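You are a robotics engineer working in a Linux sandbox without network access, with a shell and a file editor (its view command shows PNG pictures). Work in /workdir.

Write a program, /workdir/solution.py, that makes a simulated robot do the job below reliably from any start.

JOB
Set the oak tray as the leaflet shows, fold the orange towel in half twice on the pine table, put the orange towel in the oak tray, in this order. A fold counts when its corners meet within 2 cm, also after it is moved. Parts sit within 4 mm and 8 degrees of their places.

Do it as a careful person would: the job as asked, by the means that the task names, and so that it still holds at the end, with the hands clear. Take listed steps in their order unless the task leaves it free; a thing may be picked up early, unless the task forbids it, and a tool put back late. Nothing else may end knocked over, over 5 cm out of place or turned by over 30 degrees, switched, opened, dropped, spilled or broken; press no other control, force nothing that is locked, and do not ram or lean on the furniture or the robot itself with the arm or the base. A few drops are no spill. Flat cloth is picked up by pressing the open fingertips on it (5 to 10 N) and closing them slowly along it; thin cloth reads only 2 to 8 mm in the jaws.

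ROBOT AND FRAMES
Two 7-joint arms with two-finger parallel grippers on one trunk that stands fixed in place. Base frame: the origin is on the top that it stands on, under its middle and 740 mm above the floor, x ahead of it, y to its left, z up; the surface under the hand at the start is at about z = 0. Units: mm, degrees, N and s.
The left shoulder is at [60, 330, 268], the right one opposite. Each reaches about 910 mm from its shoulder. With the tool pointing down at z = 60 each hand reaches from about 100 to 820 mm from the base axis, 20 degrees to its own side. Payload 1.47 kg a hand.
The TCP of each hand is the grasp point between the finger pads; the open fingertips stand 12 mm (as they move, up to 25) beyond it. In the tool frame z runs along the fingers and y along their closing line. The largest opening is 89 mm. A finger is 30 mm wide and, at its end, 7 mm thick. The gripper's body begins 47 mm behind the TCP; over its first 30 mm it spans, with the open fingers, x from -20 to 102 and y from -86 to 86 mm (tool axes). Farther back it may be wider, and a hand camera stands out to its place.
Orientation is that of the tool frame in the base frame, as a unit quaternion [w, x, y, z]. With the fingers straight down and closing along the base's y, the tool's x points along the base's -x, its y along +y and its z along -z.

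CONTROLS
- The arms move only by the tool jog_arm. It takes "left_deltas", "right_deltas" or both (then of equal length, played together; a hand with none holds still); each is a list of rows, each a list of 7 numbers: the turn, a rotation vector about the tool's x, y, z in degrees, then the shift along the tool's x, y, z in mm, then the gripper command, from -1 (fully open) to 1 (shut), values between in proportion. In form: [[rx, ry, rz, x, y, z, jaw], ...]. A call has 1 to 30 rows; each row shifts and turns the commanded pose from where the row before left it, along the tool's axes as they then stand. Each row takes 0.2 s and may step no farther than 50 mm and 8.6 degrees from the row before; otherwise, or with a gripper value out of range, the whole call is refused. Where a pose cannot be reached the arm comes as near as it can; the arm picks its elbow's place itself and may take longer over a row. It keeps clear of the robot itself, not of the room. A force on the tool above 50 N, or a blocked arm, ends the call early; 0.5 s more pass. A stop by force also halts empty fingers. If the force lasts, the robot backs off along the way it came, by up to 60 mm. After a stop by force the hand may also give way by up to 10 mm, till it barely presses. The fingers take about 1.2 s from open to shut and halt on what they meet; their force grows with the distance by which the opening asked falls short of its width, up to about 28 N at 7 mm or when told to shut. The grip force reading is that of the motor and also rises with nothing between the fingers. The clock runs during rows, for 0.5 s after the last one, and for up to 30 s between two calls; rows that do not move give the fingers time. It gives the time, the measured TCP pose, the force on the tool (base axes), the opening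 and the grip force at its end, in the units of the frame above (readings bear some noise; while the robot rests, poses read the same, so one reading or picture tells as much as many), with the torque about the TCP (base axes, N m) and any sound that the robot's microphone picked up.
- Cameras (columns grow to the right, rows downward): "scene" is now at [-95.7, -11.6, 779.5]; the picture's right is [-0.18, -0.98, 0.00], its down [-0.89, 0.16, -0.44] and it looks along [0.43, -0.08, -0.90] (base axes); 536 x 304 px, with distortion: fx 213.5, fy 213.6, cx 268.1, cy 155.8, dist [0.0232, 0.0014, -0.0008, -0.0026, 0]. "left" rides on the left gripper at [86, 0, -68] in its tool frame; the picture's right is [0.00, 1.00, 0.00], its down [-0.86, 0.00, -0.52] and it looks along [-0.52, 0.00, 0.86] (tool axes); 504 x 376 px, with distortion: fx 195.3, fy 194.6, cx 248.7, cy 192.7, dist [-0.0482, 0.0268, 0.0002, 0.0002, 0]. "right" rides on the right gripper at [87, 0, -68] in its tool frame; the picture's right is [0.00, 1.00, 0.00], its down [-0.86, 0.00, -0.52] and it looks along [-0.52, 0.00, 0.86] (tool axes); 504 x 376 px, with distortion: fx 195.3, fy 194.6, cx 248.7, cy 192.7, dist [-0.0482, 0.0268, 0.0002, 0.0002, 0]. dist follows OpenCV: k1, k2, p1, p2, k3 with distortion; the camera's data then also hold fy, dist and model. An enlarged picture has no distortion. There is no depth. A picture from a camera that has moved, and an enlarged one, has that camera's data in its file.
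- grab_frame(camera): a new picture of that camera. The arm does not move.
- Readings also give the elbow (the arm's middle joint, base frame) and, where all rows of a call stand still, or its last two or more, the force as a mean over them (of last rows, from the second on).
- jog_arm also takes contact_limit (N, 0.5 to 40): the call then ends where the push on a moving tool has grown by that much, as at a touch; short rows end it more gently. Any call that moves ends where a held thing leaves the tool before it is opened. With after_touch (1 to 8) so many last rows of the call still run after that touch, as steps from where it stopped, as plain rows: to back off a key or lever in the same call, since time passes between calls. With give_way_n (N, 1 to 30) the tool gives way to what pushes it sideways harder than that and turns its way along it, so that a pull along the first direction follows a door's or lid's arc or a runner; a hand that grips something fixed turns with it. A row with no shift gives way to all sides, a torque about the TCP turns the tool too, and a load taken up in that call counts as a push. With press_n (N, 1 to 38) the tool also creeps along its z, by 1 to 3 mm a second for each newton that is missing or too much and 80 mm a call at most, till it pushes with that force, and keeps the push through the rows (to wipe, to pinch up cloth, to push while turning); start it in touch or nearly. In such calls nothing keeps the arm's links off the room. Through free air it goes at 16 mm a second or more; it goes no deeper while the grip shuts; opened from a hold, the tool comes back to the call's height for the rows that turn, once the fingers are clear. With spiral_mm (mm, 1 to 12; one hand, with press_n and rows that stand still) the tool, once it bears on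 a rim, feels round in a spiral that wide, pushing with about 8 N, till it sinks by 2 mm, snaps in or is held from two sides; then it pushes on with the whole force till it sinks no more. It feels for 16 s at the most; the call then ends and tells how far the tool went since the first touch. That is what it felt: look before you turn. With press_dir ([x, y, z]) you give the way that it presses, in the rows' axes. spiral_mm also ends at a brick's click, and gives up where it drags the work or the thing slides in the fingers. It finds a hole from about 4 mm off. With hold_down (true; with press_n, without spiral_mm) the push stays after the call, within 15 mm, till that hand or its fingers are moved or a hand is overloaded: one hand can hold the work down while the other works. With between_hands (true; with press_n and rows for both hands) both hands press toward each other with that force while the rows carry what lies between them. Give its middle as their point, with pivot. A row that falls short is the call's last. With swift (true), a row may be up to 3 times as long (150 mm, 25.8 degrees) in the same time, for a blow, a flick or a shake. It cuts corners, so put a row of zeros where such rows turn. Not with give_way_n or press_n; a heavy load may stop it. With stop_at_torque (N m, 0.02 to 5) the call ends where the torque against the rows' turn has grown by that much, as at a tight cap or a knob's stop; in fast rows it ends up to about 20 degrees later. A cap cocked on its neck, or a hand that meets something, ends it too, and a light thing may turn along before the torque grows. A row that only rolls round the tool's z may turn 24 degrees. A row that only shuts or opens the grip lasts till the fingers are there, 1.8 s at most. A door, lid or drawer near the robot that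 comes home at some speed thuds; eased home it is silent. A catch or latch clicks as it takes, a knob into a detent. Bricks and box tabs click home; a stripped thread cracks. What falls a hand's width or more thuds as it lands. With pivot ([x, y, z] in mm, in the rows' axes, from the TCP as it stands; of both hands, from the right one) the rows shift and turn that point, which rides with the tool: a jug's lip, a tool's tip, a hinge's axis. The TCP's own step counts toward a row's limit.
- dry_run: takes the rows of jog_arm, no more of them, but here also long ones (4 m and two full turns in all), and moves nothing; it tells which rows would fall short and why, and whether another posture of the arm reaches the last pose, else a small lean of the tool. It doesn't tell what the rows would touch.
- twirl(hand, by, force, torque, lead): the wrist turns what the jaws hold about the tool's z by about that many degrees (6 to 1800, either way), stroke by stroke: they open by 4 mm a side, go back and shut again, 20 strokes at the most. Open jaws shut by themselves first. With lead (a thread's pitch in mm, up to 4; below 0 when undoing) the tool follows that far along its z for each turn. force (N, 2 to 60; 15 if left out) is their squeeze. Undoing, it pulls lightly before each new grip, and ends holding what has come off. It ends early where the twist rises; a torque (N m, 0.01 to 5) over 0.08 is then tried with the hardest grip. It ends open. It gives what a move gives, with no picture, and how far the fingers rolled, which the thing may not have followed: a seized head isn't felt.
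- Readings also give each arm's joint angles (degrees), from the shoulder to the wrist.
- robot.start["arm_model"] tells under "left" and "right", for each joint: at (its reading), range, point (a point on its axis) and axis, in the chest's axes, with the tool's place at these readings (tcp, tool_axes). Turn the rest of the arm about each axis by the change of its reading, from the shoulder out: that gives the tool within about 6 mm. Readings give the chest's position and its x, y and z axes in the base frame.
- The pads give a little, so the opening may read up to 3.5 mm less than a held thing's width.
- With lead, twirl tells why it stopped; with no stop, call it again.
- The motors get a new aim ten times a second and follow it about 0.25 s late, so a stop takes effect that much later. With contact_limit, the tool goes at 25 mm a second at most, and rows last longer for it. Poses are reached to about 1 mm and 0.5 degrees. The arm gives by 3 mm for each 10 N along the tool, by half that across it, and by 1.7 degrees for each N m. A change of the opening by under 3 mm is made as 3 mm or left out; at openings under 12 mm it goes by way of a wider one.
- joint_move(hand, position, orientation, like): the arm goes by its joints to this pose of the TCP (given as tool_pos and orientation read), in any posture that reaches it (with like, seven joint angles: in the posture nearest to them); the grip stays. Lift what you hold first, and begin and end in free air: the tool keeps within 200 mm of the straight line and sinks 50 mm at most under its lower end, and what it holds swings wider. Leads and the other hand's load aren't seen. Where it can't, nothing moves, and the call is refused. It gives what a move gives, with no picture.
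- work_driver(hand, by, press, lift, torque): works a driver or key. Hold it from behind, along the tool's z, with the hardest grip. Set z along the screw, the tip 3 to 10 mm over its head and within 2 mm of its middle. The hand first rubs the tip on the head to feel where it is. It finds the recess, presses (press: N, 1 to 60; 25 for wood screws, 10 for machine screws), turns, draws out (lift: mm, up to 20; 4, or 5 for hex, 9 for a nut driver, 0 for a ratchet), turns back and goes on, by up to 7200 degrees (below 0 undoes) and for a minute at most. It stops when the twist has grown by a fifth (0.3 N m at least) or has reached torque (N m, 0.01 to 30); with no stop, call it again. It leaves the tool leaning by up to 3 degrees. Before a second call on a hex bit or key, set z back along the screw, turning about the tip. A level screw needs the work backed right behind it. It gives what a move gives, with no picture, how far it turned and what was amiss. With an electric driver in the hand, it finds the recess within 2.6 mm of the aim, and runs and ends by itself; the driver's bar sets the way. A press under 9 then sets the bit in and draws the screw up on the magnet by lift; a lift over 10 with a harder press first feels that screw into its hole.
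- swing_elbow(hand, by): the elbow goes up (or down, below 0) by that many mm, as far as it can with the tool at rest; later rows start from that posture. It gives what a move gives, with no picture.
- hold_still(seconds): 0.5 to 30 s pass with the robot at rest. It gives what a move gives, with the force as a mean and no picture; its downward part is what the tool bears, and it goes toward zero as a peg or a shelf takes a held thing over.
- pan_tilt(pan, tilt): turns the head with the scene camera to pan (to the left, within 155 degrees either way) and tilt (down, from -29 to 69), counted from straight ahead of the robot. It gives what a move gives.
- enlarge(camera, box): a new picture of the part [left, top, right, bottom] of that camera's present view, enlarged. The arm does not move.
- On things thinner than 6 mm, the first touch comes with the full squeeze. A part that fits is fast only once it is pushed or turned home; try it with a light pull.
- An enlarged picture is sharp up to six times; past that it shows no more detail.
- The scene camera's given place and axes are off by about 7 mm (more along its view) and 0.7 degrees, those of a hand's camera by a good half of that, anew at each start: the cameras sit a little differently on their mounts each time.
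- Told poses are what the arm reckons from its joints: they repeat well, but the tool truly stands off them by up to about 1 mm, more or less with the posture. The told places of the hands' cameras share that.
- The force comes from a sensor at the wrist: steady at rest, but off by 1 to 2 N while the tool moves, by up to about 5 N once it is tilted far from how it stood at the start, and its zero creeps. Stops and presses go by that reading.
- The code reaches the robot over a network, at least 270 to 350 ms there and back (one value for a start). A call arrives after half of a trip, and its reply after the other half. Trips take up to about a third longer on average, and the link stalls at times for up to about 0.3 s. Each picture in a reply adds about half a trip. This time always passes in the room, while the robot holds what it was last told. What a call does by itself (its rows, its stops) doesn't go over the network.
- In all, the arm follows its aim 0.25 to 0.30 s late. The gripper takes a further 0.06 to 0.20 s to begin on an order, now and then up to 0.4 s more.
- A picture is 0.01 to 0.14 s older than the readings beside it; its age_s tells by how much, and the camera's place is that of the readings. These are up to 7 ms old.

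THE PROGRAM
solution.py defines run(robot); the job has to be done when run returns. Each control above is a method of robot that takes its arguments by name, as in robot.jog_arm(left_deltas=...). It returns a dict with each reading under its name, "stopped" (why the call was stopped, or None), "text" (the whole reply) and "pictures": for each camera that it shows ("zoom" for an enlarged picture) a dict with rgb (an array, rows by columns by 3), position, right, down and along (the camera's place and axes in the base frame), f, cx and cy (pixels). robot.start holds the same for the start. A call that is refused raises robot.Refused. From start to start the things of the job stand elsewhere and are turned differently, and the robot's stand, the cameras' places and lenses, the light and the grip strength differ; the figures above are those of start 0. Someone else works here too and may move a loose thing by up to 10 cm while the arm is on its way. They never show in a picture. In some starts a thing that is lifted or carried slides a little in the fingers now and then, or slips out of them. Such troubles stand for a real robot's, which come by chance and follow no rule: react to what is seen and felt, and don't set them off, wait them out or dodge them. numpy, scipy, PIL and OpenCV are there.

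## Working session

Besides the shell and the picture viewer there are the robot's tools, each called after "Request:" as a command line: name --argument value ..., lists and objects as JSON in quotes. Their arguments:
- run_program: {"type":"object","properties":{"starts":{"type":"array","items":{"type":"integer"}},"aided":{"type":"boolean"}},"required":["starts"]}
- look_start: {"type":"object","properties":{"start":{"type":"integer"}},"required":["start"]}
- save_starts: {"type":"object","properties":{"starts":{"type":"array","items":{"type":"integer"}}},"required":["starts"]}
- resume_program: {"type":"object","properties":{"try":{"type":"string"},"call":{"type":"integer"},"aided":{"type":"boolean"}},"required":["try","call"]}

Start 0 reads:
time_s: 0.0
left_tool_pos: [421.1, 191.6, 274.6]
left_orientation: [0.0, 0.0, 1.0, 0.0]
left_force: [0.0, 0.0, 0.0]
left_ft_torque: [0.0, 0.0, 0.0]
left_width: 88.8
left_gripper_force: 0.0
left_joint angles: [38.4, -18.2, -15.4, 127.0, -5.0, 70.7, -154.6]
left_elbow: [35.1, 367.9, 561.9]
right_tool_pos: [442.9, -257.8, 261.4]
right_orientation: [-0.001, 0.001, 1.0, 0.001]
right_force: [0.0, 0.0, 0.0]
right_ft_torque: [0.0, 0.0, 0.0]
right_width: 88.8
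right_gripper_force: 0.0
right_joint angles: [84.1, -38.4, -58.8, 126.3, -32.8, 78.2, -140.6]
right_elbow: [87.9, -494.0, 515.2]
chest position: [-0.0, -0.0, 268.0]
chest axes: [[1.0, -0.0002, 0.0], [0.0002, 1.0, 0.0], [0.0, 0.0, 1.0]]
head pan, tilt: [-10.3, 64.1]
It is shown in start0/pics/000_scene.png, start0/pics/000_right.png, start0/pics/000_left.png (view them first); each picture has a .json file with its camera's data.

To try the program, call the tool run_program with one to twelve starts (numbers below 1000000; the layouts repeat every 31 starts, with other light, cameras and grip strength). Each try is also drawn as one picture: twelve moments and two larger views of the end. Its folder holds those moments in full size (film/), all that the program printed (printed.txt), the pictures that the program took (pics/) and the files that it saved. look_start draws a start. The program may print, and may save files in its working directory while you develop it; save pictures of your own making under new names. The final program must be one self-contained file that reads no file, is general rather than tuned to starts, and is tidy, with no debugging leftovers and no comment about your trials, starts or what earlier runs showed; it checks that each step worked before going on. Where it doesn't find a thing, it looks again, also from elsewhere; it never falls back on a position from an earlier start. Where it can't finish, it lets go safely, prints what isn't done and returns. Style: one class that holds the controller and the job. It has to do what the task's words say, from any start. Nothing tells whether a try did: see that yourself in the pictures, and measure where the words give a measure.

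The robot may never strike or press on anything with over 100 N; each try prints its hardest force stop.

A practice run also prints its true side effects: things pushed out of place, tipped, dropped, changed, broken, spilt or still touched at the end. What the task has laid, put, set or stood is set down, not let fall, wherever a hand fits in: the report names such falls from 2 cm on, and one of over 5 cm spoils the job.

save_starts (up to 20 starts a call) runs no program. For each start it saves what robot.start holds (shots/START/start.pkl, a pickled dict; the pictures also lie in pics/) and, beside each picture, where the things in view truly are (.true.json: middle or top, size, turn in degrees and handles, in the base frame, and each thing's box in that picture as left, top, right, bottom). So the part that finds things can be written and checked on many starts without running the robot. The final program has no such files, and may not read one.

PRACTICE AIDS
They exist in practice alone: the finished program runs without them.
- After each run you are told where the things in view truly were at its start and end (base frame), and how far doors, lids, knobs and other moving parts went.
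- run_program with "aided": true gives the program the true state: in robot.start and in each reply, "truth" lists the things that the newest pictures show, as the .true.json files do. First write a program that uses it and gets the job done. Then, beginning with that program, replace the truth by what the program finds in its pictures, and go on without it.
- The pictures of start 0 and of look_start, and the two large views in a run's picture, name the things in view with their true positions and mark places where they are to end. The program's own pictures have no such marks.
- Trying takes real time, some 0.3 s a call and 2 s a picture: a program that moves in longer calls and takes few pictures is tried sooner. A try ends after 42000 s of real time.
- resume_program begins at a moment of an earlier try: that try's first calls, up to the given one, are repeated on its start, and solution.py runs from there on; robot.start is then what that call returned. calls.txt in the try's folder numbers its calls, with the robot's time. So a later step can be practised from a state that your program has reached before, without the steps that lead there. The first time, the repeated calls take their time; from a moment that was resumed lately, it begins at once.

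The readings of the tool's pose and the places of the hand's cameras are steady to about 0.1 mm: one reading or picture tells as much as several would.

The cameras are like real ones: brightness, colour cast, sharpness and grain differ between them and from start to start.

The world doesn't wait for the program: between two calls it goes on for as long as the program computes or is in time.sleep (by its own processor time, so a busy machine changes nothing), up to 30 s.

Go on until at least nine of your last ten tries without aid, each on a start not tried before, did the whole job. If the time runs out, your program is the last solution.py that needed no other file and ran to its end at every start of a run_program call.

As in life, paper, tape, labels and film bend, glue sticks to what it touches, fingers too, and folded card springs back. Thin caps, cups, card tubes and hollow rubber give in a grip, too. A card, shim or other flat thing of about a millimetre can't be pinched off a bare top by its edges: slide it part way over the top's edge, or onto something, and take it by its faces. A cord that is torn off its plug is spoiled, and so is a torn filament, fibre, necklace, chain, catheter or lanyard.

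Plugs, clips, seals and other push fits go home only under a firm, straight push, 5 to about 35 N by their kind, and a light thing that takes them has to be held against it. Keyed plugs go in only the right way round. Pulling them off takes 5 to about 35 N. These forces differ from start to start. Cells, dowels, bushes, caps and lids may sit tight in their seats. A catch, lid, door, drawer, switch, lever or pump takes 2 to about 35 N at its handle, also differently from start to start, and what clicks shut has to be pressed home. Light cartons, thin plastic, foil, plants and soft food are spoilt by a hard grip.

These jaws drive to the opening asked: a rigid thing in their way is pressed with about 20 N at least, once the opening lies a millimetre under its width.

```bash
cd /workdir; ls -laR . | head -50; cat start0/pics/*.json; nproc; free -g; python3 -c "import cv2, scipy, numpy; print(cv2.__version__, scipy.__version__, numpy.__version__)"; pip list 2>/dev/null
```

```text
.:
total 16
drwxr-xr-x  4 agent agent 4096 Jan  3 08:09 .
drwxr-xr-x 22 root  root  4096 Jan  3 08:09 ..
drwxr-xr-x  2 agent agent 4096 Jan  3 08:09 pics
drwxr-xr-x  3 agent agent 4096 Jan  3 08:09 start0

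./pics:
total 8
drwxr-xr-x 2 agent agent 4096 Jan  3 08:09 .
drwxr-xr-x 4 agent agent 4096 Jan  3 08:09 ..

./start0:
total 12
drwxr-xr-x 3 agent agent 4096 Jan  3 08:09 .
drwxr-xr-x 4 agent agent 4096 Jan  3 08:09 ..
drwxr-xr-x 2 agent agent 4096 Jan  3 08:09 pics

./start0/pics:
total 836
drwxr-xr-x 2 agent agent   4096 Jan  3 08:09 .
drwxr-xr-x 3 agent agent   4096 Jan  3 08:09 ..
-rw-r--r-- 1 agent agent    271 Jan  1  1970 000_left.json
-rw-r--r-- 1 agent agent 270503 Jan  1  1970 000_left.png
-rw-r--r-- 1 agent agent    271 Jan  1  1970 000_right.json
-rw-r--r-- 1 agent agent 327383 Jan  1  1970 000_right.png
-rw-r--r-- 1 agent agent    274 Jan  1  1970 000_scene.json
-rw-r--r-- 1 agent agent 230181 Jan  1  1970 000_scene.png
{"position": [335.4, 192.2, 342.3], "right": [0.0023, 1.0, 0.0008], "down": [0.8557, -0.0024, 0.5175], "along": [0.5175, -0.0005, -0.8557], "f": 195.3, "cx": 248.7, "cy": 192.7, "fy": 194.6, "dist": [-0.0482, 0.0268, 0.0002, 0.0002, 0], "model": "radial", "age_s": 0.119}{"position": [355.0, -256.1, 329.9], "right": [0.004, 1.0, 0.0014], "down": [0.8558, -0.0042, 0.5173], "along": [0.5173, -0.0008, -0.8558], "f": 195.3, "cx": 248.7, "cy": 192.7, "fy": 194.6, "dist": [-0.0482, 0.0268, 0.0002, 0.0002, 0], "model": "radial", "age_s": 0.091}{"position": [-95.7, -11.6, 779.5], "right": [-0.1784, -0.984, 0.0], "down": [-0.8853, 0.1605, -0.4365], "along": [0.4295, -0.0778, -0.8997], "f": 213.5, "cx": 268.1, "cy": 155.8, "fy": 213.6, "dist": [0.0232, 0.0014, -0.0008, -0.0026, 0], "model": "radial", "age_s": 0.115}2
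               total        used        free      shared  buff/cache   available
Mem:               3           0           3           0           0           3
Swap:              0           0           0
4.12.0 1.16.1 2.3.5
```

View /workdir/start0/pics/000_scene.png

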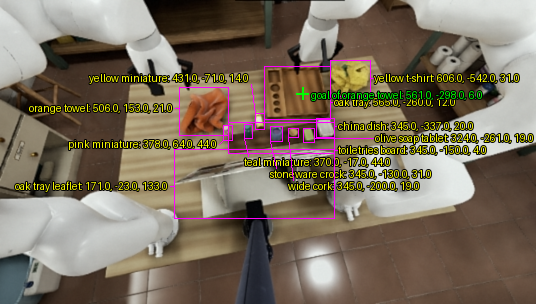

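View /workdir/start0/pics/000_right.png

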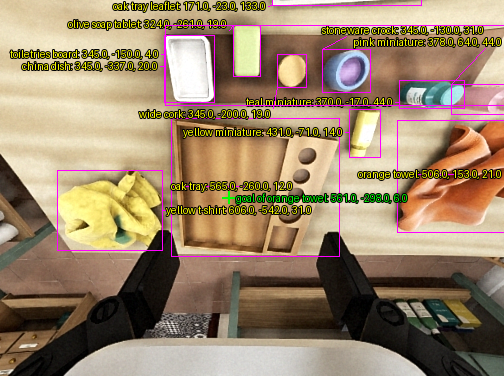

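View /workdir/start0/pics/000_left.png

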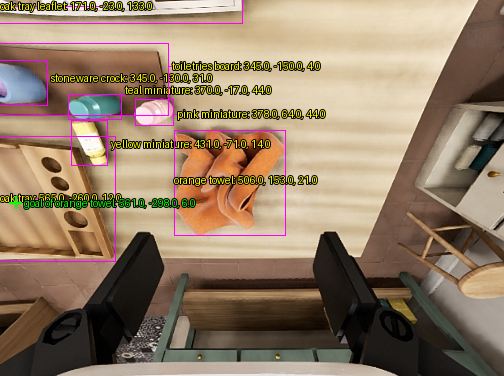

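Request:
save_starts --starts '[0,1,2,3,4,5,6,7,8,9,10,11,12,13,14,15,16,17,18,19]'

```text
shots/0: start.pkl, pics/000_scene.true.json, pics/000_right.true.json, pics/000_left.true.json
shots/1: start.pkl, pics/000_scene.true.json, pics/000_right.true.json, pics/000_left.true.json
shots/2: start.pkl, pics/000_scene.true.json, pics/000_right.true.json, pics/000_left.true.json
shots/3: start.pkl, pics/000_scene.true.json, pics/000_right.true.json, pics/000_left.true.json
shots/4: start.pkl, pics/000_scene.true.json, pics/000_right.true.json, pics/000_left.true.json
shots/5: start.pkl, pics/000_scene.true.json, pics/000_right.true.json, pics/000_left.true.json
shots/6: start.pkl, pics/000_scene.true.json, pics/000_right.true.json, pics/000_left.true.json
shots/7: start.pkl, pics/000_scene.true.json, pics/000_right.true.json, pics/000_left.true.json
shots/8: start.pkl, pics/000_scene.true.json, pics/000_right.true.json, pics/000_left.true.json
shots/9: start.pkl, pics/000_scene.true.json, pics/000_right.true.json, pics/000_left.true.json
shots/10: start.pkl, pics/000_scene.true.json, pics/000_right.true.json, pics/000_left.true.json
shots/11: start.pkl, pics/000_scene.true.json, pics/000_right.true.json, pics/000_left.true.json
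shots/12: start.pkl, pics/000_scene.true.json, pics/000_right.true.json, pics/000_left.true.json
shots/13: start.pkl, pics/000_scene.true.json, pics/000_right.true.json, pics/000_left.true.json
shots/14: start.pkl, pics/000_scene.true.json, pics/000_right.true.json, pics/000_left.true.json
shots/15: start.pkl, pics/000_scene.true.json, pics/000_right.true.json, pics/000_left.true.json
shots/16: start.pkl, pics/000_scene.true.json, pics/000_right.true.json, pics/000_left.true.json
shots/17: start.pkl, pics/000_scene.true.json, pics/000_right.true.json, pics/000_left.true.json
shots/18: start.pkl, pics/000_scene.true.json, pics/000_right.true.json, pics/000_left.true.json
shots/19: start.pkl, pics/000_scene.true.json, pics/000_right.true.json, pics/000_left.true.json
```

Request:
save_starts --starts '[20,21,22,23,24,25,26,27,28,29,30]'

```text
shots/20: start.pkl, pics/000_scene.true.json, pics/000_right.true.json, pics/000_left.true.json
shots/21: start.pkl, pics/000_scene.true.json, pics/000_right.true.json, pics/000_left.true.json
shots/22: start.pkl, pics/000_scene.true.json, pics/000_right.true.json, pics/000_left.true.json
shots/23: start.pkl, pics/000_scene.true.json, pics/000_right.true.json, pics/000_left.true.json
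shots/24: start.pkl, pics/000_scene.true.json, pics/000_right.true.json, pics/000_left.true.json
shots/25: start.pkl, pics/000_scene.true.json, pics/000_right.true.json, pics/000_left.true.json
shots/26: start.pkl, pics/000_scene.true.json, pics/000_right.true.json, pics/000_left.true.json
shots/27: start.pkl, pics/000_scene.true.json, pics/000_right.true.json, pics/000_left.true.json
shots/28: start.pkl, pics/000_scene.true.json, pics/000_right.true.json, pics/000_left.true.json
shots/29: start.pkl, pics/000_scene.true.json, pics/000_right.true.json, pics/000_left.true.json
shots/30: start.pkl, pics/000_scene.true.json, pics/000_right.true.json, pics/000_left.true.json
```

```bash
cd /workdir; mkdir -p tmp; python3 -c "
import cv2, numpy as np
for k in range(3):
    ims=[cv2.imread(f'shots/{i}/pics/000_scene.png') if i<31 else np.zeros((304,536,3),np.uint8) for i in range(12*k,12*k+12)]
    print([i.shape for i in ims])
    cv2.imwrite(f'tmp/m{k}.png',np.vstack([np.hstack(ims[r*3:r*3+3]) for r in range(4)]))
"
```

```text
[(304, 536, 3), (304, 536, 3), (304, 536, 3), (304, 536, 3), (304, 536, 3), (304, 536, 3), (304, 536, 3), (304, 536, 3), (304, 536, 3), (304, 536, 3), (304, 536, 3), (304, 536, 3)]
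[(304, 536, 3), (304, 536, 3), (304, 536, 3), (304, 536, 3), (304, 536, 3), (304, 536, 3), (304, 536, 3), (304, 536, 3), (304, 536, 3), (304, 536, 3), (304, 536, 3), (304, 536, 3)]
[(304, 536, 3), (304, 536, 3), (304, 536, 3), (304, 536, 3), (304, 536, 3), (304, 536, 3), (304, 536, 3), (304, 536, 3), (304, 536, 3), (304, 536, 3), (304, 536, 3), (304, 536, 3)]
```

View /workdir/tmp/m0.png

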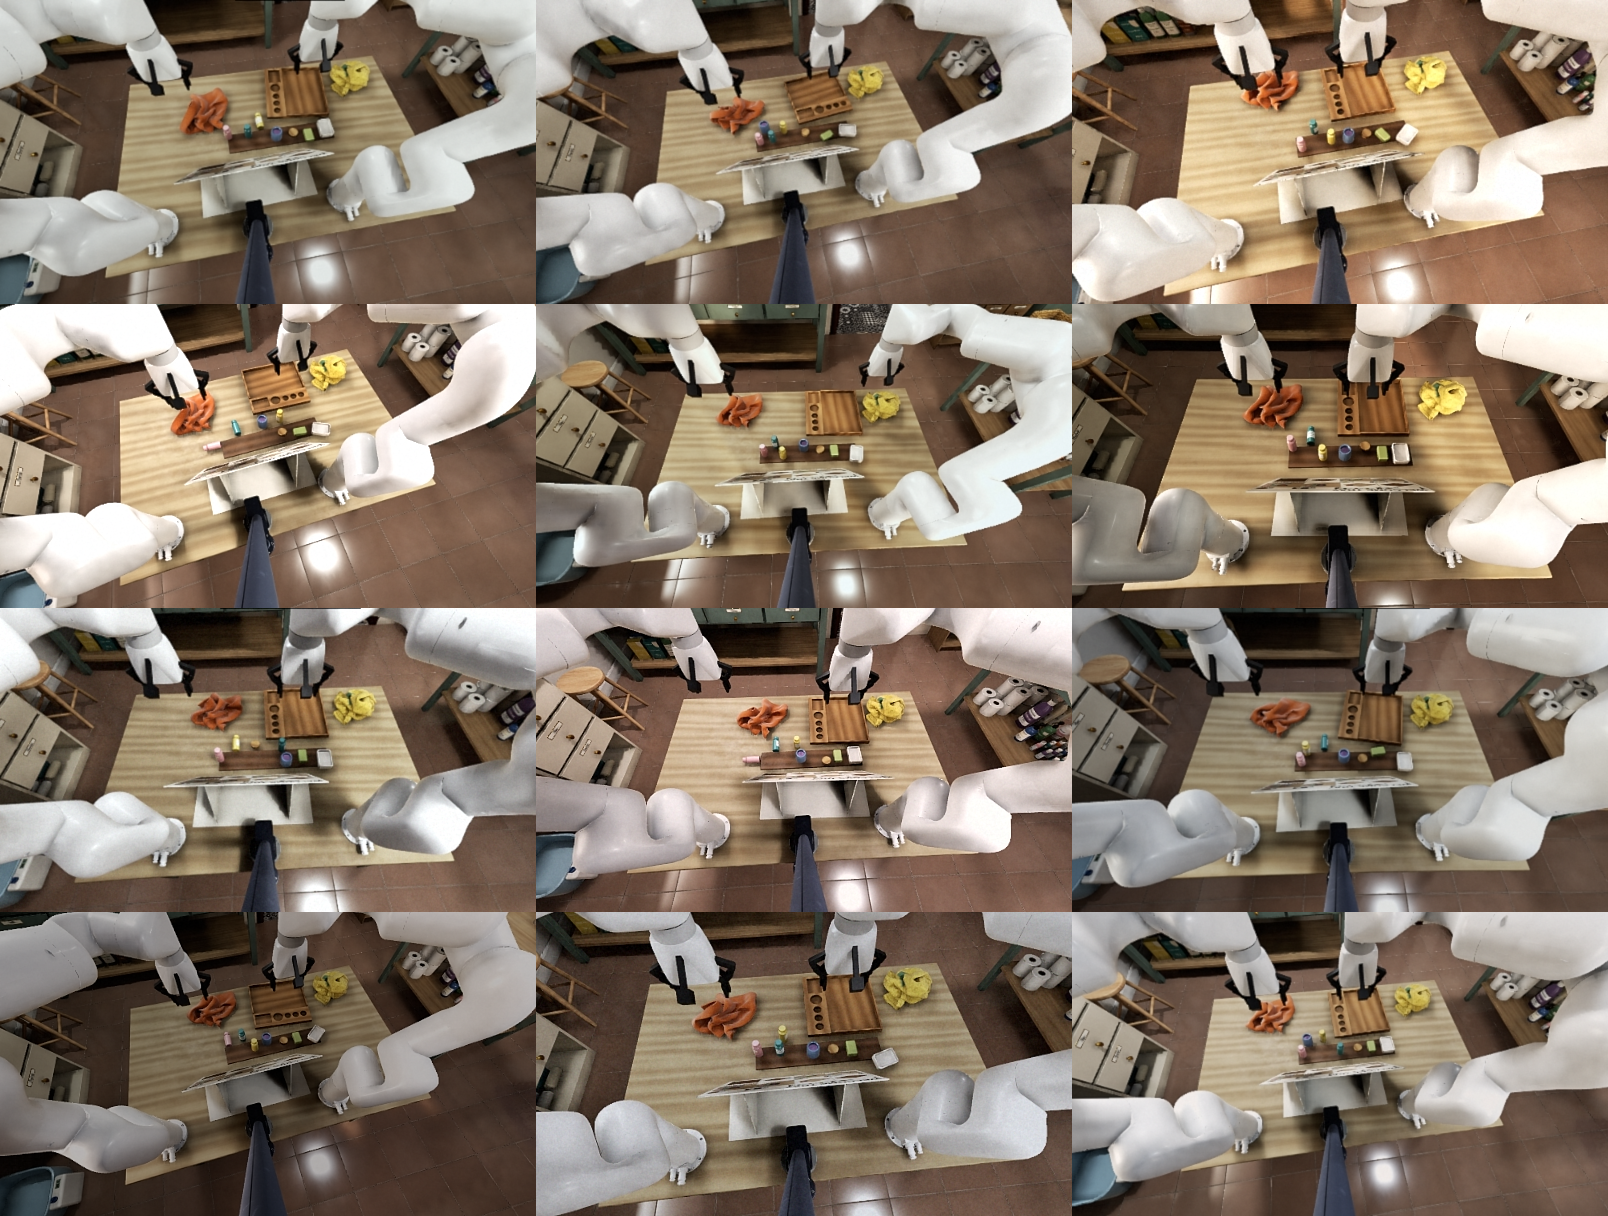

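View /workdir/tmp/m1.png

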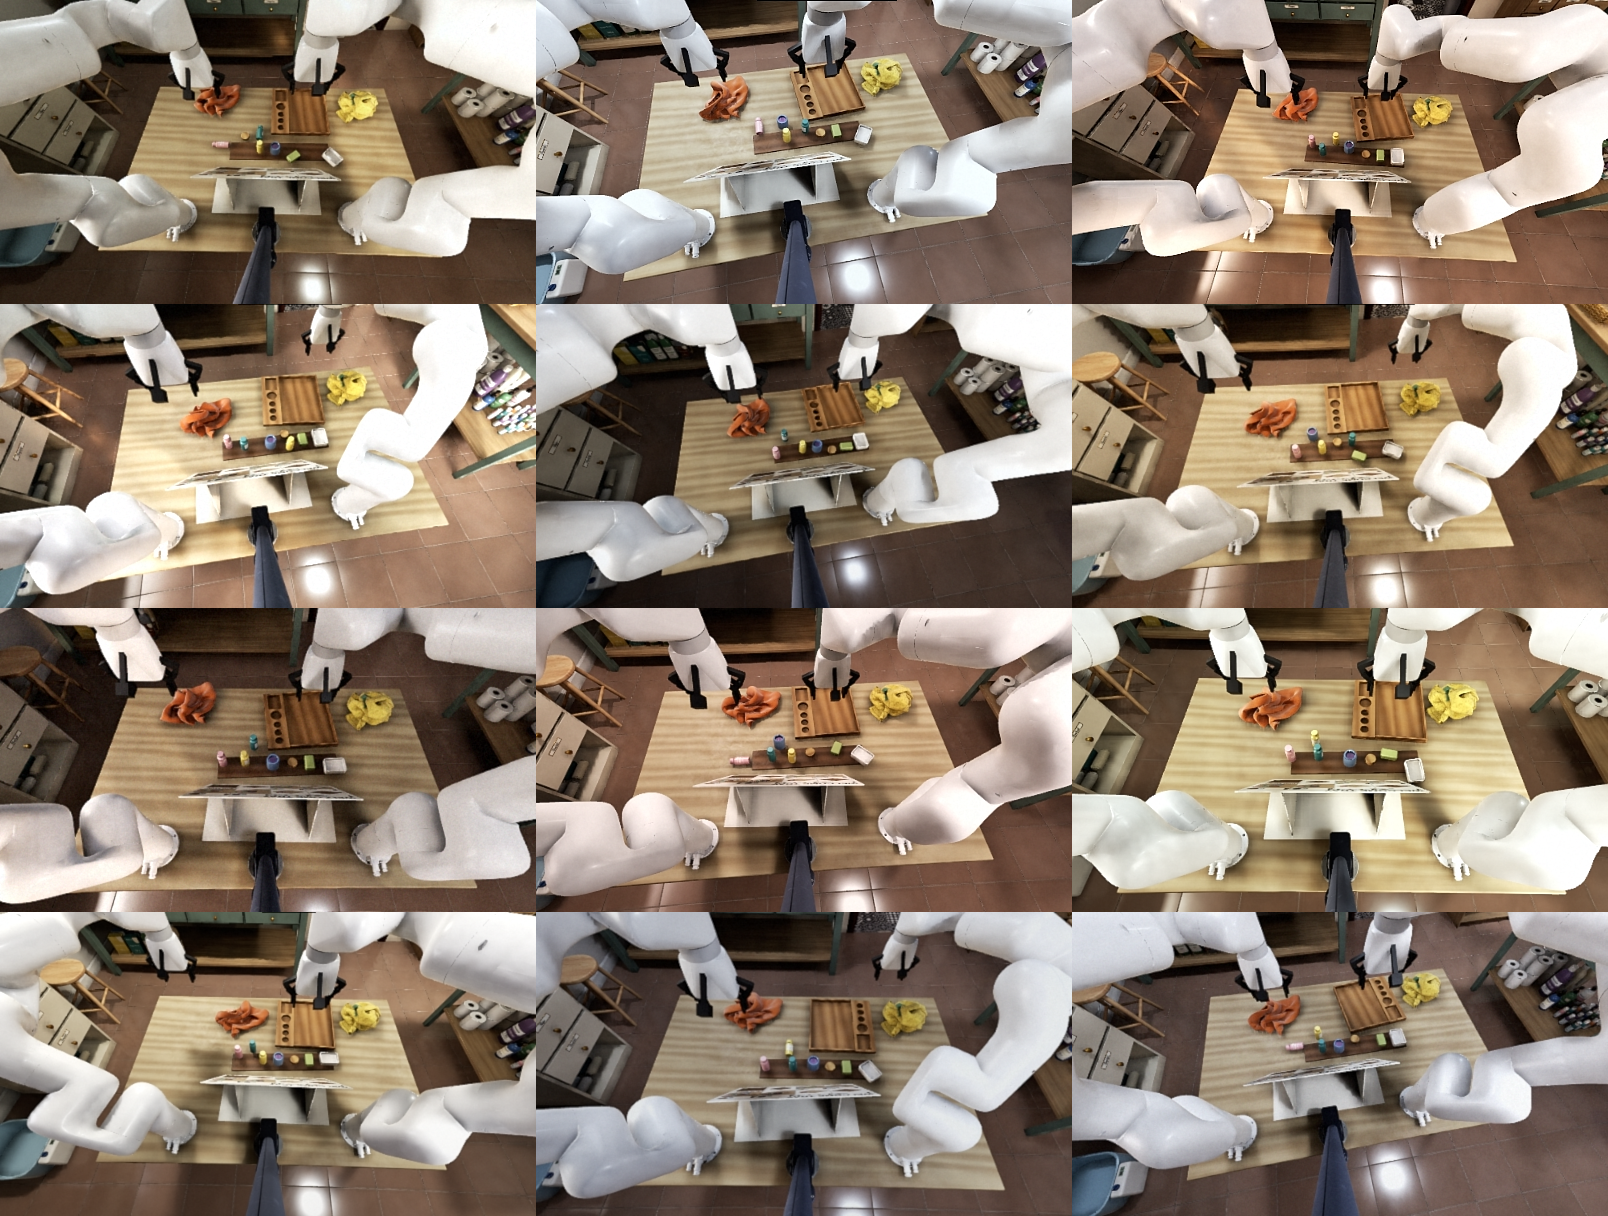

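View /workdir/tmp/m2.png

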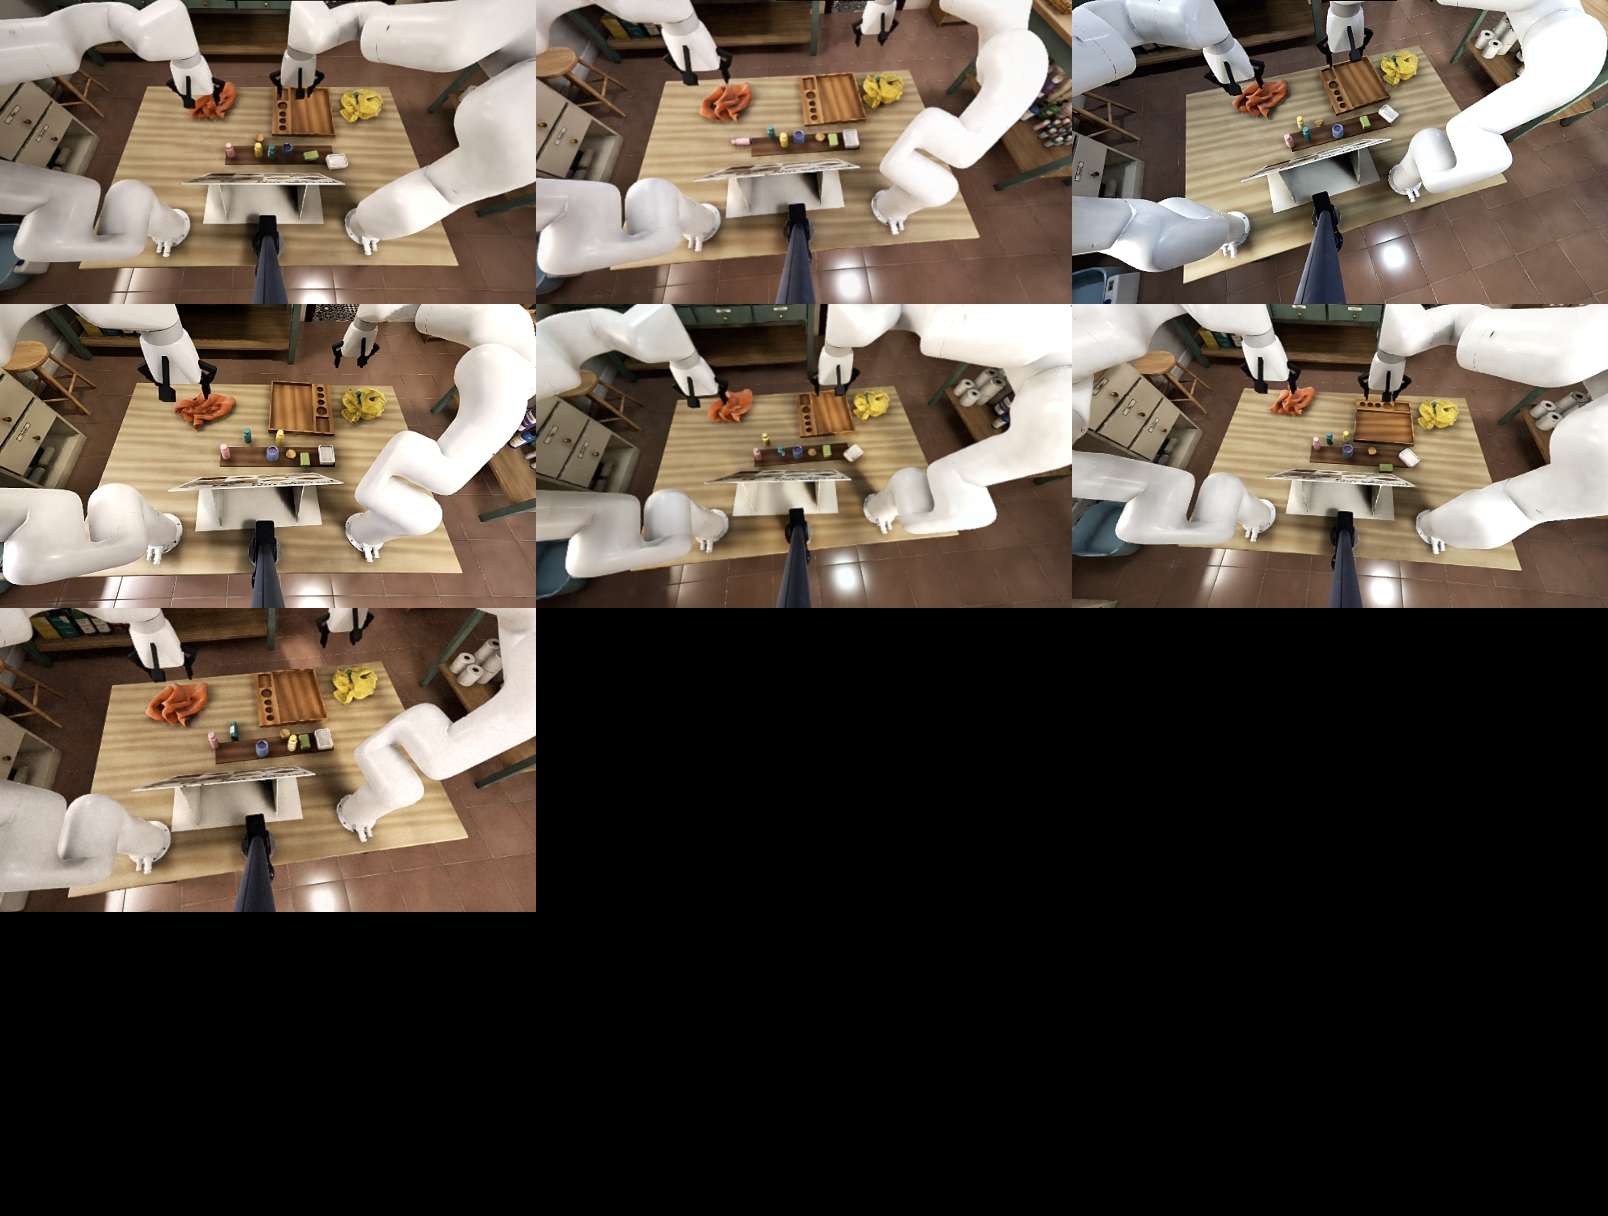

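```bash
cd /workdir; python3 -c "
import json,pickle
for i in range(31):
    T={}
    for c in ('scene','left','right'):
        for t in json.load(open(f'shots/{i}/pics/000_{c}.true.json'))['things']:
            T[(t['name'],'top' in t)]=t
    d=pickle.load(open(f'shots/{i}/start.pkl','rb'))
    s=f'== {i} '
    for (n,top),t in T.items():
        I=lambda v:','.join(str(int(x)) for x in v)
        n=n.replace('miniature','M').replace('stoneware ','').replace('china ','').replace(' tablet','').replace('toiletries ','').replace('oak tray leaflet','leaflet')
        if top: s+=f'|{n}T {I(t[\"top\"])} s{I(t[\"size\"])} y{int(t[\"yaw\"])}'
        elif 'size' in t: s+=f'|{n} {I(t[\"centre\"])} s{I(t[\"size\"])} y{int(t[\"yaw\"])}'+(f' t{t[\"tilt\"]}' if t['tilt'] else '')
        else: s+=f'|{n} {I(t[\"centre\"])} o{t.get(\"lies_open\")}'
    print(s)
"
```

```text
== 0 |oak tray 565,-260,12 s270,280,24 y83|teal M 370,-17,44 s29,29,72 y36|pink M 378,64,44 s29,29,72 y-166|yellow M 431,-71,14 s29,29,72 y-89 t90|crock 345,-130,31 s46,46,46 y90|wide cork 345,-200,19 s38,38,21 y90|dish 345,-337,20 s54,76,24 y90|olive soap 324,-261,19 s34,56,22 y90|orange towel 506,153,21 o0.3|pine tableT 340,-110,0 s1180,780 y-90|oak trayT 561,-298,6 s176,262 y83|board 345,-150,4 s440,85,8 y90|leaflet 171,-23,133 s420,193,265 y92|yellow t-shirt 606,-542,31 o0.22
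== 1 |oak tray 559,-214,12 s270,280,24 y-173|teal M 345,41,44 s29,29,72 y90|pink M 345,97,44 s29,29,72 y90|yellow M 384,-15,44 s29,29,72 y66|crock 412,70,27 s46,46,46 y48 t11|wide cork 351,-110,19 s38,38,21 y14|dish 325,-304,20 s54,76,24 y166|olive soap 316,-204,19 s34,56,22 y-160|orange towel 513,199,23 o0.26|pine tableT 340,-60,0 s1180,780 y-90|oak trayT 597,-209,6 s176,262 y-173|board 345,-100,4 s440,85,8 y90|leaflet 175,-18,133 s420,193,265 y89|yellow t-shirt 606,-492,31 o0.22
== 2 |oak tray 577,-214,12 s270,280,24 y90|teal M 405,-7,36 s29,29,72 y-28|pink M 334,48,44 s29,29,72 y-136|yellow M 345,-65,44 s29,29,72 y90|crock 345,-130,31 s46,46,46 y90|wide cork 345,-200,19 s38,38,21 y90|dish 312,-352,20 s54,76,24 y-139|olive soap 329,-261,19 s34,56,22 y117|orange towel 642,143,20 o0.31|pine tableT 340,-110,0 s1180,780 y-90|oak trayT 577,-252,6 s176,262 y90|leaflet 172,-58,133 s420,193,265 y91|board 345,-150,4 s440,85,8 y90
== 3 |oak tray 600,-250,12 s270,280,24 y178|teal M 421,-13,14 s29,29,72 y93 t90|pink M 358,105,14 s29,29,72 y180 t90|yellow M 406,-213,36 s29,29,72 y-175|crock 409,-133,23 s46,46,46 y-157|wide cork 332,-201,19 s38,38,21 y90|dish 297,-367,20 s54,76,24 y155|olive soap 314,-276,19 s34,56,22 y174|orange towel 543,156,21 o0.3|pine tableT 340,-110,0 s1180,780 y-90|oak trayT 638,-251,6 s176,262 y178|board 332,-151,4 s440,85,8 y90|leaflet 172,-55,133 s420,193,265 y90|yellow t-shirt 606,-541,31 o0.22
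== 4 |oak tray 577,-181,12 s270,280,24 y89|teal M 387,99,44 s29,29,72 y-121|pink M 345,147,44 s29,29,72 y90|yellow M 329,65,44 s29,29,72 y85|crock 371,-28,31 s46,46,46 y-157|wide cork 353,-102,19 s38,38,21 y3|dish 324,-261,20 s54,76,24 y79|olive soap 345,-164,19 s34,56,22 y90|orange towel 598,281,20 o0.3|pine tableT 340,-10,0 s1180,780 y-90|oak trayT 576,-219,6 s176,262 y89|yellow t-shirt 606,-441,31 o0.22|leaflet 165,21,133 s420,193,265 y91|board 345,-50,4 s440,85,8 y90
== 5 |oak tray 569,-144,12 s270,280,24 y89|teal M 431,93,14 s29,29,72 y-89 t90|pink M 380,156,44 s29,29,72 y86|yellow M 340,47,44 s29,29,72 y-149|crock 345,-30,31 s46,46,46 y90|wide cork 373,-104,19 s38,38,21 y78|dish 344,-228,20 s54,76,24 y90|olive soap 345,-164,19 s34,56,22 y90|orange towel 573,240,20 o0.3|pine tableT 340,-10,0 s1180,780 y-90|oak trayT 568,-182,6 s176,262 y89|board 345,-50,4 s440,85,8 y90|leaflet 163,-8,133 s420,193,265 y89
== 6 |oak tray 581,-158,12 s270,280,24 y90|teal M 386,-84,44 s29,29,72 y13|pink M 353,164,44 s29,29,72 y-154|yellow M 424,103,14 s29,29,72 y-90 t90|crock 325,-97,31 s46,46,46 y73|wide cork 414,23,11 s38,38,21 y141|dish 325,-250,20 s54,76,24 y88|olive soap 345,-164,19 s34,56,22 y90|orange towel 595,190,22 o0.27|pine tableT 340,-10,0 s1180,780 y-90|oak trayT 581,-196,6 s176,262 y90|board 345,-50,4 s440,85,8 y90|leaflet 180,36,133 s420,193,265 y89
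== 7 |oak tray 557,-189,12 s270,280,24 y88|teal M 424,105,14 s29,29,72 y-90 t90|pink M 349,209,14 s29,29,72 y-180 t90|yellow M 413,9,36 s29,29,72 y-60|crock 347,-5,31 s46,46,46 y-175|wide cork 323,-113,19 s38,38,21 y-175|dish 345,-237,20 s54,76,24 y90|olive soap 345,-164,19 s34,56,22 y90|orange towel 577,176,22 o0.29|pine tableT 340,-10,0 s1180,780 y-90|oak trayT 556,-227,6 s176,262 y88|leaflet 184,-50,133 s420,193,265 y89|board 345,-50,4 s440,85,8 y90
== 8 |oak tray 574,-160,12 s270,280,24 y80|teal M 432,53,14 s29,29,72 y89 t90|pink M 335,142,44 s29,29,72 y-65|yellow M 385,123,44 s29,29,72 y-84|crock 354,-26,31 s46,46,46 y-95|wide cork 345,-100,19 s38,38,21 y90|dish 329,-266,20 s54,76,24 y87|olive soap 379,-166,19 s34,56,22 y8|orange towel 581,261,18 o0.32|pine tableT 340,-10,0 s1180,780 y-90|oak trayT 567,-198,6 s176,262 y80|board 345,-50,4 s440,85,8 y90|leaflet 173,7,133 s420,193,265 y92|yellow t-shirt 606,-442,31 o0.22
== 9 |oak tray 572,-242,12 s270,280,24 y175|teal M 415,-22,36 s29,29,72 y-101|pink M 424,47,14 s29,29,72 y90 t90|yellow M 345,-65,44 s29,29,72 y90|crock 368,-125,31 s46,46,46 y-74|wide cork 345,-200,19 s38,38,21 y90|dish 340,-356,20 s54,76,24 y39|olive soap 345,-264,19 s34,56,22 y90|orange towel 613,88,20 o0.3|pine tableT 340,-110,0 s1180,780 y-90|oak trayT 610,-245,6 s176,262 y175|board 345,-150,4 s440,85,8 y90|leaflet 175,-29,133 s420,193,265 y91
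== 10 |oak tray 554,-209,12 s270,280,24 y89|teal M 358,33,44 s29,29,72 y-80|pink M 362,107,44 s29,29,72 y-152|yellow M 418,17,36 s29,29,72 y-8|crock 345,-80,31 s46,46,46 y90|wide cork 345,-150,19 s38,38,21 y90|dish 292,-320,18 s54,76,24 y17 t13|olive soap 345,-214,19 s34,56,22 y90|orange towel 535,227,22 o0.29|pine tableT 340,-60,0 s1180,780 y-90|oak trayT 553,-247,6 s176,262 y89|board 345,-100,4 s440,85,8 y90|leaflet 171,-7,133 s420,193,265 y90
== 11 |oak tray 563,-187,12 s270,280,24 y91|teal M 337,-70,44 s29,29,72 y97|pink M 345,97,44 s29,29,72 y90|yellow M 417,2,36 s29,29,72 y177|crock 411,72,27 s46,46,46 y-19 t12|wide cork 345,-150,19 s38,38,21 y90|dish 345,-287,20 s54,76,24 y90|olive soap 345,-214,19 s34,56,22 y90|orange towel 585,240,19 o0.32|pine tableT 340,-60,0 s1180,780 y-90|oak trayT 564,-225,6 s176,262 y91|board 345,-100,4 s440,85,8 y90|leaflet 175,-21,133 s420,193,265 y90
== 12 |oak tray 573,-149,12 s270,280,24 y89|teal M 437,41,14 s29,29,72 y88 t90|pink M 372,213,14 s29,29,72 y-1 t90|yellow M 345,35,44 s29,29,72 y90|crock 345,-30,31 s46,46,46 y90|wide cork 418,107,11 s38,38,21 y-75|dish 311,-276,19 s54,76,24 y-45 t9|olive soap 312,-110,19 s34,56,22 y-143|orange towel 633,265,23 o0.29|pine tableT 340,-10,0 s1180,780 y-90|oak trayT 572,-187,6 s176,262 y89|board 345,-50,4 s440,85,8 y90|leaflet 168,2,133 s420,193,265 y90
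== 13 |oak tray 568,-219,12 s270,280,24 y94|teal M 373,-93,44 s29,29,72 y-162|pink M 423,90,14 s29,29,72 y-90 t90|yellow M 345,-15,44 s29,29,72 y90|crock 420,-7,23 s46,46,46 y110|wide cork 345,-150,19 s38,38,21 y90|dish 309,-315,20 s54,76,24 y-123|olive soap 345,-214,19 s34,56,22 y90|orange towel 573,224,22 o0.29|pine tableT 340,-60,0 s1180,780 y-90|oak trayT 571,-256,6 s176,262 y94|board 345,-100,4 s440,85,8 y90|leaflet 174,40,133 s420,193,265 y89
== 14 |oak tray 565,-174,12 s270,280,24 y97|teal M 344,95,44 s29,29,72 y88|pink M 384,145,44 s29,29,72 y-170|yellow M 408,40,36 s29,29,72 y106|crock 367,-21,31 s46,46,46 y-178|wide cork 337,-95,19 s38,38,21 y88|dish 331,-232,20 s54,76,24 y88|olive soap 334,-159,19 s34,56,22 y88|orange towel 618,252,19 o0.31|pine tableT 340,-10,0 s1180,780 y-90|oak trayT 569,-212,6 s176,262 y97|board 339,-45,4 s440,85,8 y88|leaflet 170,20,133 s420,193,265 y90|yellow t-shirt 606,-442,31 o0.22
== 15 |oak tray 569,-211,12 s270,280,24 y84|teal M 346,27,44 s29,29,72 y-23|pink M 364,90,44 s29,29,72 y-94|yellow M 321,-155,44 s29,29,72 y111|crock 345,-80,31 s46,46,46 y90|wide cork 379,-143,19 s38,38,21 y9|dish 345,-287,20 s54,76,24 y90|olive soap 345,-214,19 s34,56,22 y90|orange towel 506,173,26 o0.23|pine tableT 340,-60,0 s1180,780 y-90|oak trayT 565,-249,6 s176,262 y84|yellow t-shirt 606,-491,31 o0.22|leaflet 166,16,133 s420,193,265 y90|board 345,-100,4 s440,85,8 y90
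== 16 |oak tray 582,-255,12 s270,280,24 y91|teal M 423,7,36 s29,29,72 y-96|pink M 333,54,44 s29,29,72 y-152|yellow M 345,-65,44 s29,29,72 y90|crock 345,-130,31 s46,46,46 y90|wide cork 320,-196,19 s38,38,21 y46|dish 345,-337,20 s54,76,24 y90|olive soap 329,-265,19 s34,56,22 y177|orange towel 552,164,21 o0.3|pine tableT 340,-110,0 s1180,780 y-90|oak trayT 583,-293,6 s176,262 y91|board 345,-150,4 s440,85,8 y90|leaflet 165,-34,133 s420,193,265 y89
== 17 |oak tray 571,-120,12 s270,280,24 y91|teal M 373,-89,44 s29,29,72 y93|pink M 332,136,44 s29,29,72 y-81|yellow M 345,35,44 s29,29,72 y90|crock 423,75,23 s46,46,46 y108|wide cork 376,-28,19 s38,38,21 y44|dish 325,-254,20 s54,76,24 y151|olive soap 306,-113,19 s34,56,22 y155|orange towel 521,260,22 o0.3|pine tableT 340,-10,0 s1180,780 y-90|oak trayT 571,-158,6 s176,262 y91|yellow t-shirt 606,-441,31 o0.22|leaflet 163,31,133 s420,193,265 y89
== 18 |oak tray 556,-136,12 s270,280,24 y94|teal M 422,43,36 s29,29,72 y-6|pink M 347,153,44 s29,29,72 y-83|yellow M 348,73,44 s29,29,72 y-26|crock 339,-27,31 s46,46,46 y92|wide cork 342,-97,19 s38,38,21 y92|dish 329,-250,20 s54,76,24 y-177|olive soap 344,-161,19 s34,56,22 y92|orange towel 623,314,18 o0.32|pine tableT 340,-10,0 s1180,780 y-90|oak trayT 558,-174,6 s176,262 y94|board 340,-47,4 s440,85,8 y92|leaflet 166,-14,133 s420,193,265 y89|yellow t-shirt 606,-442,31 o0.22
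== 19 |oak tray 577,-134,12 s270,280,24 y91|teal M 345,91,44 s29,29,72 y90|pink M 341,215,14 s29,29,72 y0 t90|yellow M 334,14,44 s29,29,72 y7|crock 409,62,27 s46,46,46 y-56 t12|wide cork 356,-57,19 s38,38,21 y180|dish 330,-257,20 s54,76,24 y-45|olive soap 369,-162,19 s34,56,22 y63|orange towel 612,189,21 o0.29|pine tableT 340,-10,0 s1180,780 y-90|oak trayT 578,-172,6 s176,262 y91|board 345,-50,4 s440,85,8 y90|leaflet 178,40,133 s420,193,265 y87|yellow t-shirt 606,-442,31 o0.22
== 20 |oak tray 570,-185,12 s270,280,24 y86|teal M 354,74,44 s29,29,72 y29|pink M 349,167,44 s29,29,72 y-28|yellow M 415,87,36 s29,29,72 y-83|crock 338,-32,31 s46,46,46 y91|wide cork 340,-102,19 s38,38,21 y91|dish 298,-246,20 s54,76,24 y98 t11|olive soap 362,-168,19 s34,56,22 y-12|orange towel 570,265,22 o0.29|pine tableT 340,-10,0 s1180,780 y-90|oak trayT 567,-223,6 s176,262 y86|board 339,-52,4 s440,85,8 y91|leaflet 174,16,133 s420,193,265 y90
== 21 |oak tray 560,-164,12 s270,280,24 y87|teal M 407,77,36 s29,29,72 y95|pink M 372,136,44 s29,29,72 y101|yellow M 345,30,44 s29,29,72 y92|crock 347,-35,31 s46,46,46 y92|wide cork 350,-105,19 s38,38,21 y92|dish 359,-255,20 s54,76,24 y180|olive soap 352,-169,19 s34,56,22 y92|orange towel 577,153,22 o0.27|pine tableT 340,-10,0 s1180,780 y-90|oak trayT 558,-202,6 s176,262 y87|leaflet 179,-20,133 s420,193,265 y89|board 348,-55,4 s440,85,8 y92
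== 22 |oak tray 562,-158,12 s270,280,24 y-91|teal M 345,42,44 s29,29,72 y66|pink M 345,147,44 s29,29,72 y90|yellow M 435,61,14 s29,29,72 y-90 t90|crock 355,-36,31 s46,46,46 y-160|wide cork 345,-100,19 s38,38,21 y90|dish 328,-251,20 s54,76,24 y123|olive soap 345,-164,19 s34,56,22 y90|orange towel 621,236,21 o0.29|pine tableT 340,-10,0 s1180,780 y-90|oak trayT 563,-120,6 s176,262 y-91|yellow t-shirt 606,-441,31 o0.22|leaflet 175,23,133 s420,193,265 y93|board 345,-50,4 s440,85,8 y90
== 23 |oak tray 565,-260,12 s270,280,24 y-83|teal M 345,-9,44 s29,29,72 y90|pink M 379,106,14 s29,29,72 y0 t90|yellow M 416,-1,36 s29,29,72 y-17|crock 340,-79,31 s46,46,46 y-19|wide cork 367,-153,19 s38,38,21 y-141|dish 345,-337,20 s54,76,24 y90|olive soap 345,-264,19 s34,56,22 y90|orange towel 560,182,22 o0.29|pine tableT 340,-110,0 s1180,780 y-90|oak trayT 561,-222,6 s176,262 y-83|leaflet 177,-3,133 s420,193,265 y89|board 345,-150,4 s440,85,8 y90
== 24 |oak tray 575,-161,12 s270,280,24 y88|teal M 335,-17,44 s29,29,72 y163|pink M 345,147,44 s29,29,72 y90|yellow M 345,35,44 s29,29,72 y90|crock 352,-79,31 s46,46,46 y-5|wide cork 419,33,11 s38,38,21 y67|dish 305,-274,19 s54,76,24 y-170 t10|olive soap 332,-176,19 s34,56,22 y-169|orange towel 619,246,22 o0.29|pine tableT 340,-10,0 s1180,780 y-90|oak trayT 574,-199,6 s176,262 y88|board 345,-50,4 s440,85,8 y90|leaflet 167,13,133 s420,193,265 y90|yellow t-shirt 606,-442,31 o0.22
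== 25 |oak tray 573,-186,12 s270,280,24 y91|teal M 384,85,44 s29,29,72 y127|pink M 368,211,14 s29,29,72 y1 t90|yellow M 345,35,44 s29,29,72 y90|crock 361,-25,31 s46,46,46 y158|wide cork 359,-112,19 s38,38,21 y-95|dish 345,-237,20 s54,76,24 y90|olive soap 345,-164,19 s34,56,22 y90|orange towel 579,283,20 o0.31|pine tableT 340,-10,0 s1180,780 y-90|oak trayT 574,-224,6 s176,262 y91|yellow t-shirt 606,-441,31 o0.22|leaflet 168,41,133 s420,193,265 y91|board 345,-50,4 s440,85,8 y90
== 26 |oak tray 572,-280,12 s270,280,24 y94|teal M 345,-9,44 s29,29,72 y90|pink M 334,67,44 s29,29,72 y-172|yellow M 408,4,36 s29,29,72 y-87|crock 328,-136,31 s46,46,46 y-160|wide cork 397,-72,15 s38,38,21 y176 t25|dish 357,-378,19 s54,76,24 y119 t10|olive soap 345,-264,19 s34,56,22 y90|orange towel 610,153,20 o0.31|pine tableT 340,-110,0 s1180,780 y-90|oak trayT 575,-318,6 s176,262 y94|board 345,-150,4 s440,85,8 y90|leaflet 175,-27,133 s420,193,265 y91
== 27 |oak tray 592,-159,12 s270,280,24 y-94|teal M 422,67,36 s29,29,72 y83|pink M 345,147,44 s29,29,72 y90|yellow M 414,-60,36 s29,29,72 y91|crock 345,-30,31 s46,46,46 y90|wide cork 345,-100,19 s38,38,21 y90|dish 345,-237,20 s54,76,24 y90|olive soap 324,-153,19 s34,56,22 y91|orange towel 573,268,22 o0.27|pine tableT 340,-10,0 s1180,780 y-90|oak trayT 594,-121,6 s176,262 y-94|yellow t-shirt 606,-441,31 o0.22|leaflet 171,21,133 s420,193,265 y93|board 345,-50,4 s440,85,8 y90
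== 28 |oak tray 573,-180,12 s270,280,24 y90|teal M 342,46,44 s29,29,72 y-17|pink M 341,151,44 s29,29,72 y90|yellow M 418,115,36 s29,29,72 y72|crock 341,-26,31 s46,46,46 y90|wide cork 335,-90,19 s38,38,21 y-142|dish 317,-277,18 s54,76,24 y-146 t8|olive soap 341,-160,19 s34,56,22 y90|orange towel 649,296,22 o0.3|pine tableT 340,-10,0 s1180,780 y-90|oak trayT 573,-218,6 s176,262 y90|board 341,-46,4 s440,85,8 y90|leaflet 172,38,133 s420,193,265 y86|yellow t-shirt 606,-442,31 o0.22
== 29 |oak tray 552,-166,12 s270,280,24 y-2|teal M 412,88,36 s29,29,72 y23|pink M 376,142,44 s29,29,72 y-88|yellow M 421,14,36 s29,29,72 y-95|crock 354,2,31 s46,46,46 y-165|wide cork 363,-106,19 s38,38,21 y-21|dish 342,-267,20 s54,76,24 y-51|olive soap 289,-165,15 s34,56,22 y0 t17|orange towel 655,301,16 o0.33|pine tableT 340,-10,0 s1180,780 y-90|oak trayT 514,-164,6 s176,262 y-2|board 345,-50,4 s440,85,8 y90|leaflet 170,20,133 s420,193,265 y90|yellow t-shirt 606,-441,31 o0.22
== 30 |oak tray 576,-195,12 s270,280,24 y89|teal M 432,42,14 s29,29,72 y-92 t90|pink M 379,117,44 s29,29,72 y69|yellow M 330,-163,44 s29,29,72 y-138|crock 329,-53,31 s46,46,46 y-134|wide cork 386,-148,19 s38,38,21 y93|dish 345,-287,20 s54,76,24 y90|olive soap 345,-214,19 s34,56,22 y90|orange towel 592,258,19 o0.33|pine tableT 340,-60,0 s1180,780 y-90|oak trayT 575,-233,6 s176,262 y89|yellow t-shirt 606,-491,31 o0.22|leaflet 169,53,133 s420,193,265 y88|board 345,-100,4 s440,85,8 y90
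```

```bash
cd /workdir; mkdir -p dev; cat > dev/base.py <<'EOF'
import numpy as np, cv2, pickle, os, time
from scipy.spatial.transform import Rotation as Rot

DOWN = np.diag([-1.0, 1.0, -1.0])
def rz(a): return Rot.from_euler('z', a, degrees=True).as_matrix()
def ry(a): return Rot.from_euler('y', a, degrees=True).as_matrix()
def rx(a): return Rot.from_euler('x', a, degrees=True).as_matrix()
def down(yaw=0): return rz(yaw) @ DOWN
def qmat(q): return Rot.from_quat([q[1], q[2], q[3], q[0]]).as_matrix()
def quat(R):
    q = Rot.from_matrix(R).as_quat(); return [float(q[3]), float(q[0]), float(q[1]), float(q[2])]

class Base:
    def __init__(s, robot):
        s.robot = robot; s.last = robot.start
        s.jaw = {h: float(np.clip(1 - 2 * robot.start[h + '_width'] / 88.8, -1, 1)) for h in ('left', 'right')}
        s.n = 0
    def pose(s, h): return np.array(s.last[h + '_tool_pos'], float), qmat(s.last[h + '_orientation'])
    def rows(s, h, p, R, step=45, turn=8, n=None):
        p0, R0 = s.pose(h)
        R = R0 if R is None else R
        rv = Rot.from_matrix(R0.T @ R).as_rotvec(degrees=True)
        d = np.asarray(p, float) - p0
        n = n or max(1, int(np.ceil(max(np.linalg.norm(d) / step, np.linalg.norm(rv) / turn))))
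        out = []
        for i in range(n):
            Ri = R0 @ Rot.from_rotvec(rv * i / n, degrees=True).as_matrix()
            out.append([*map(float, rv / n), *map(float, Ri.T @ d / n), s.jaw[h]])
        return out
    def move(s, h, p, R=None, step=45, **kw):
        rows = s.rows(h, p, R, step)
        for i in range(0, len(rows), 30):
            s.last = s.robot.jog_arm(**{h + '_deltas': rows[i:i + 30]}, **kw)
            if s.last['stopped']: break
        print('move', h, np.round(p), s.last[h + '_tool_pos'], s.last[h + '_joint angles'], s.last['stopped'], s.last[h+'_force'])
    def save(s, name, r):
        pickle.dump(r, open(f'{s.n:03d}_{name}.pkl', 'wb')); s.n += 1
EOF
cat > dev/e1.py <<'EOF'
def run(robot):
    s = Base(robot)
    print(os.getcwd(), os.listdir('.'))
    s.move('left', [420, 330, 300])
    print(s.last['text']); print(s.last.keys(), s.last['pictures'].keys())
    s.move('right', [520, -150, 280], down(90))
    s.move('right', [520, -150, 280], down(0))
    s.move('right', [520, -150, 280], down(-90))
    s.move('right', [520, -20, 280], down(-180))
    r = robot.grab_frame(camera='right'); s.save('a', r); print(r['text'])
    s.move('right', [420, -20, 240], ry(25) @ down(-180))
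    r = robot.grab_frame(camera='right'); s.save('b', r)
    for box in ([120,90,380,290],[120,90,260,195],[245,90,385,195],[120,180,260,285],[245,180,385,285]):
        r = robot.enlarge(camera='right', box=box); s.save('z', r); print(r['text'], r['pictures']['zoom']['rgb'].shape)
EOF
cat dev/base.py dev/e1.py > solution.py
```

```text
(no output)
```

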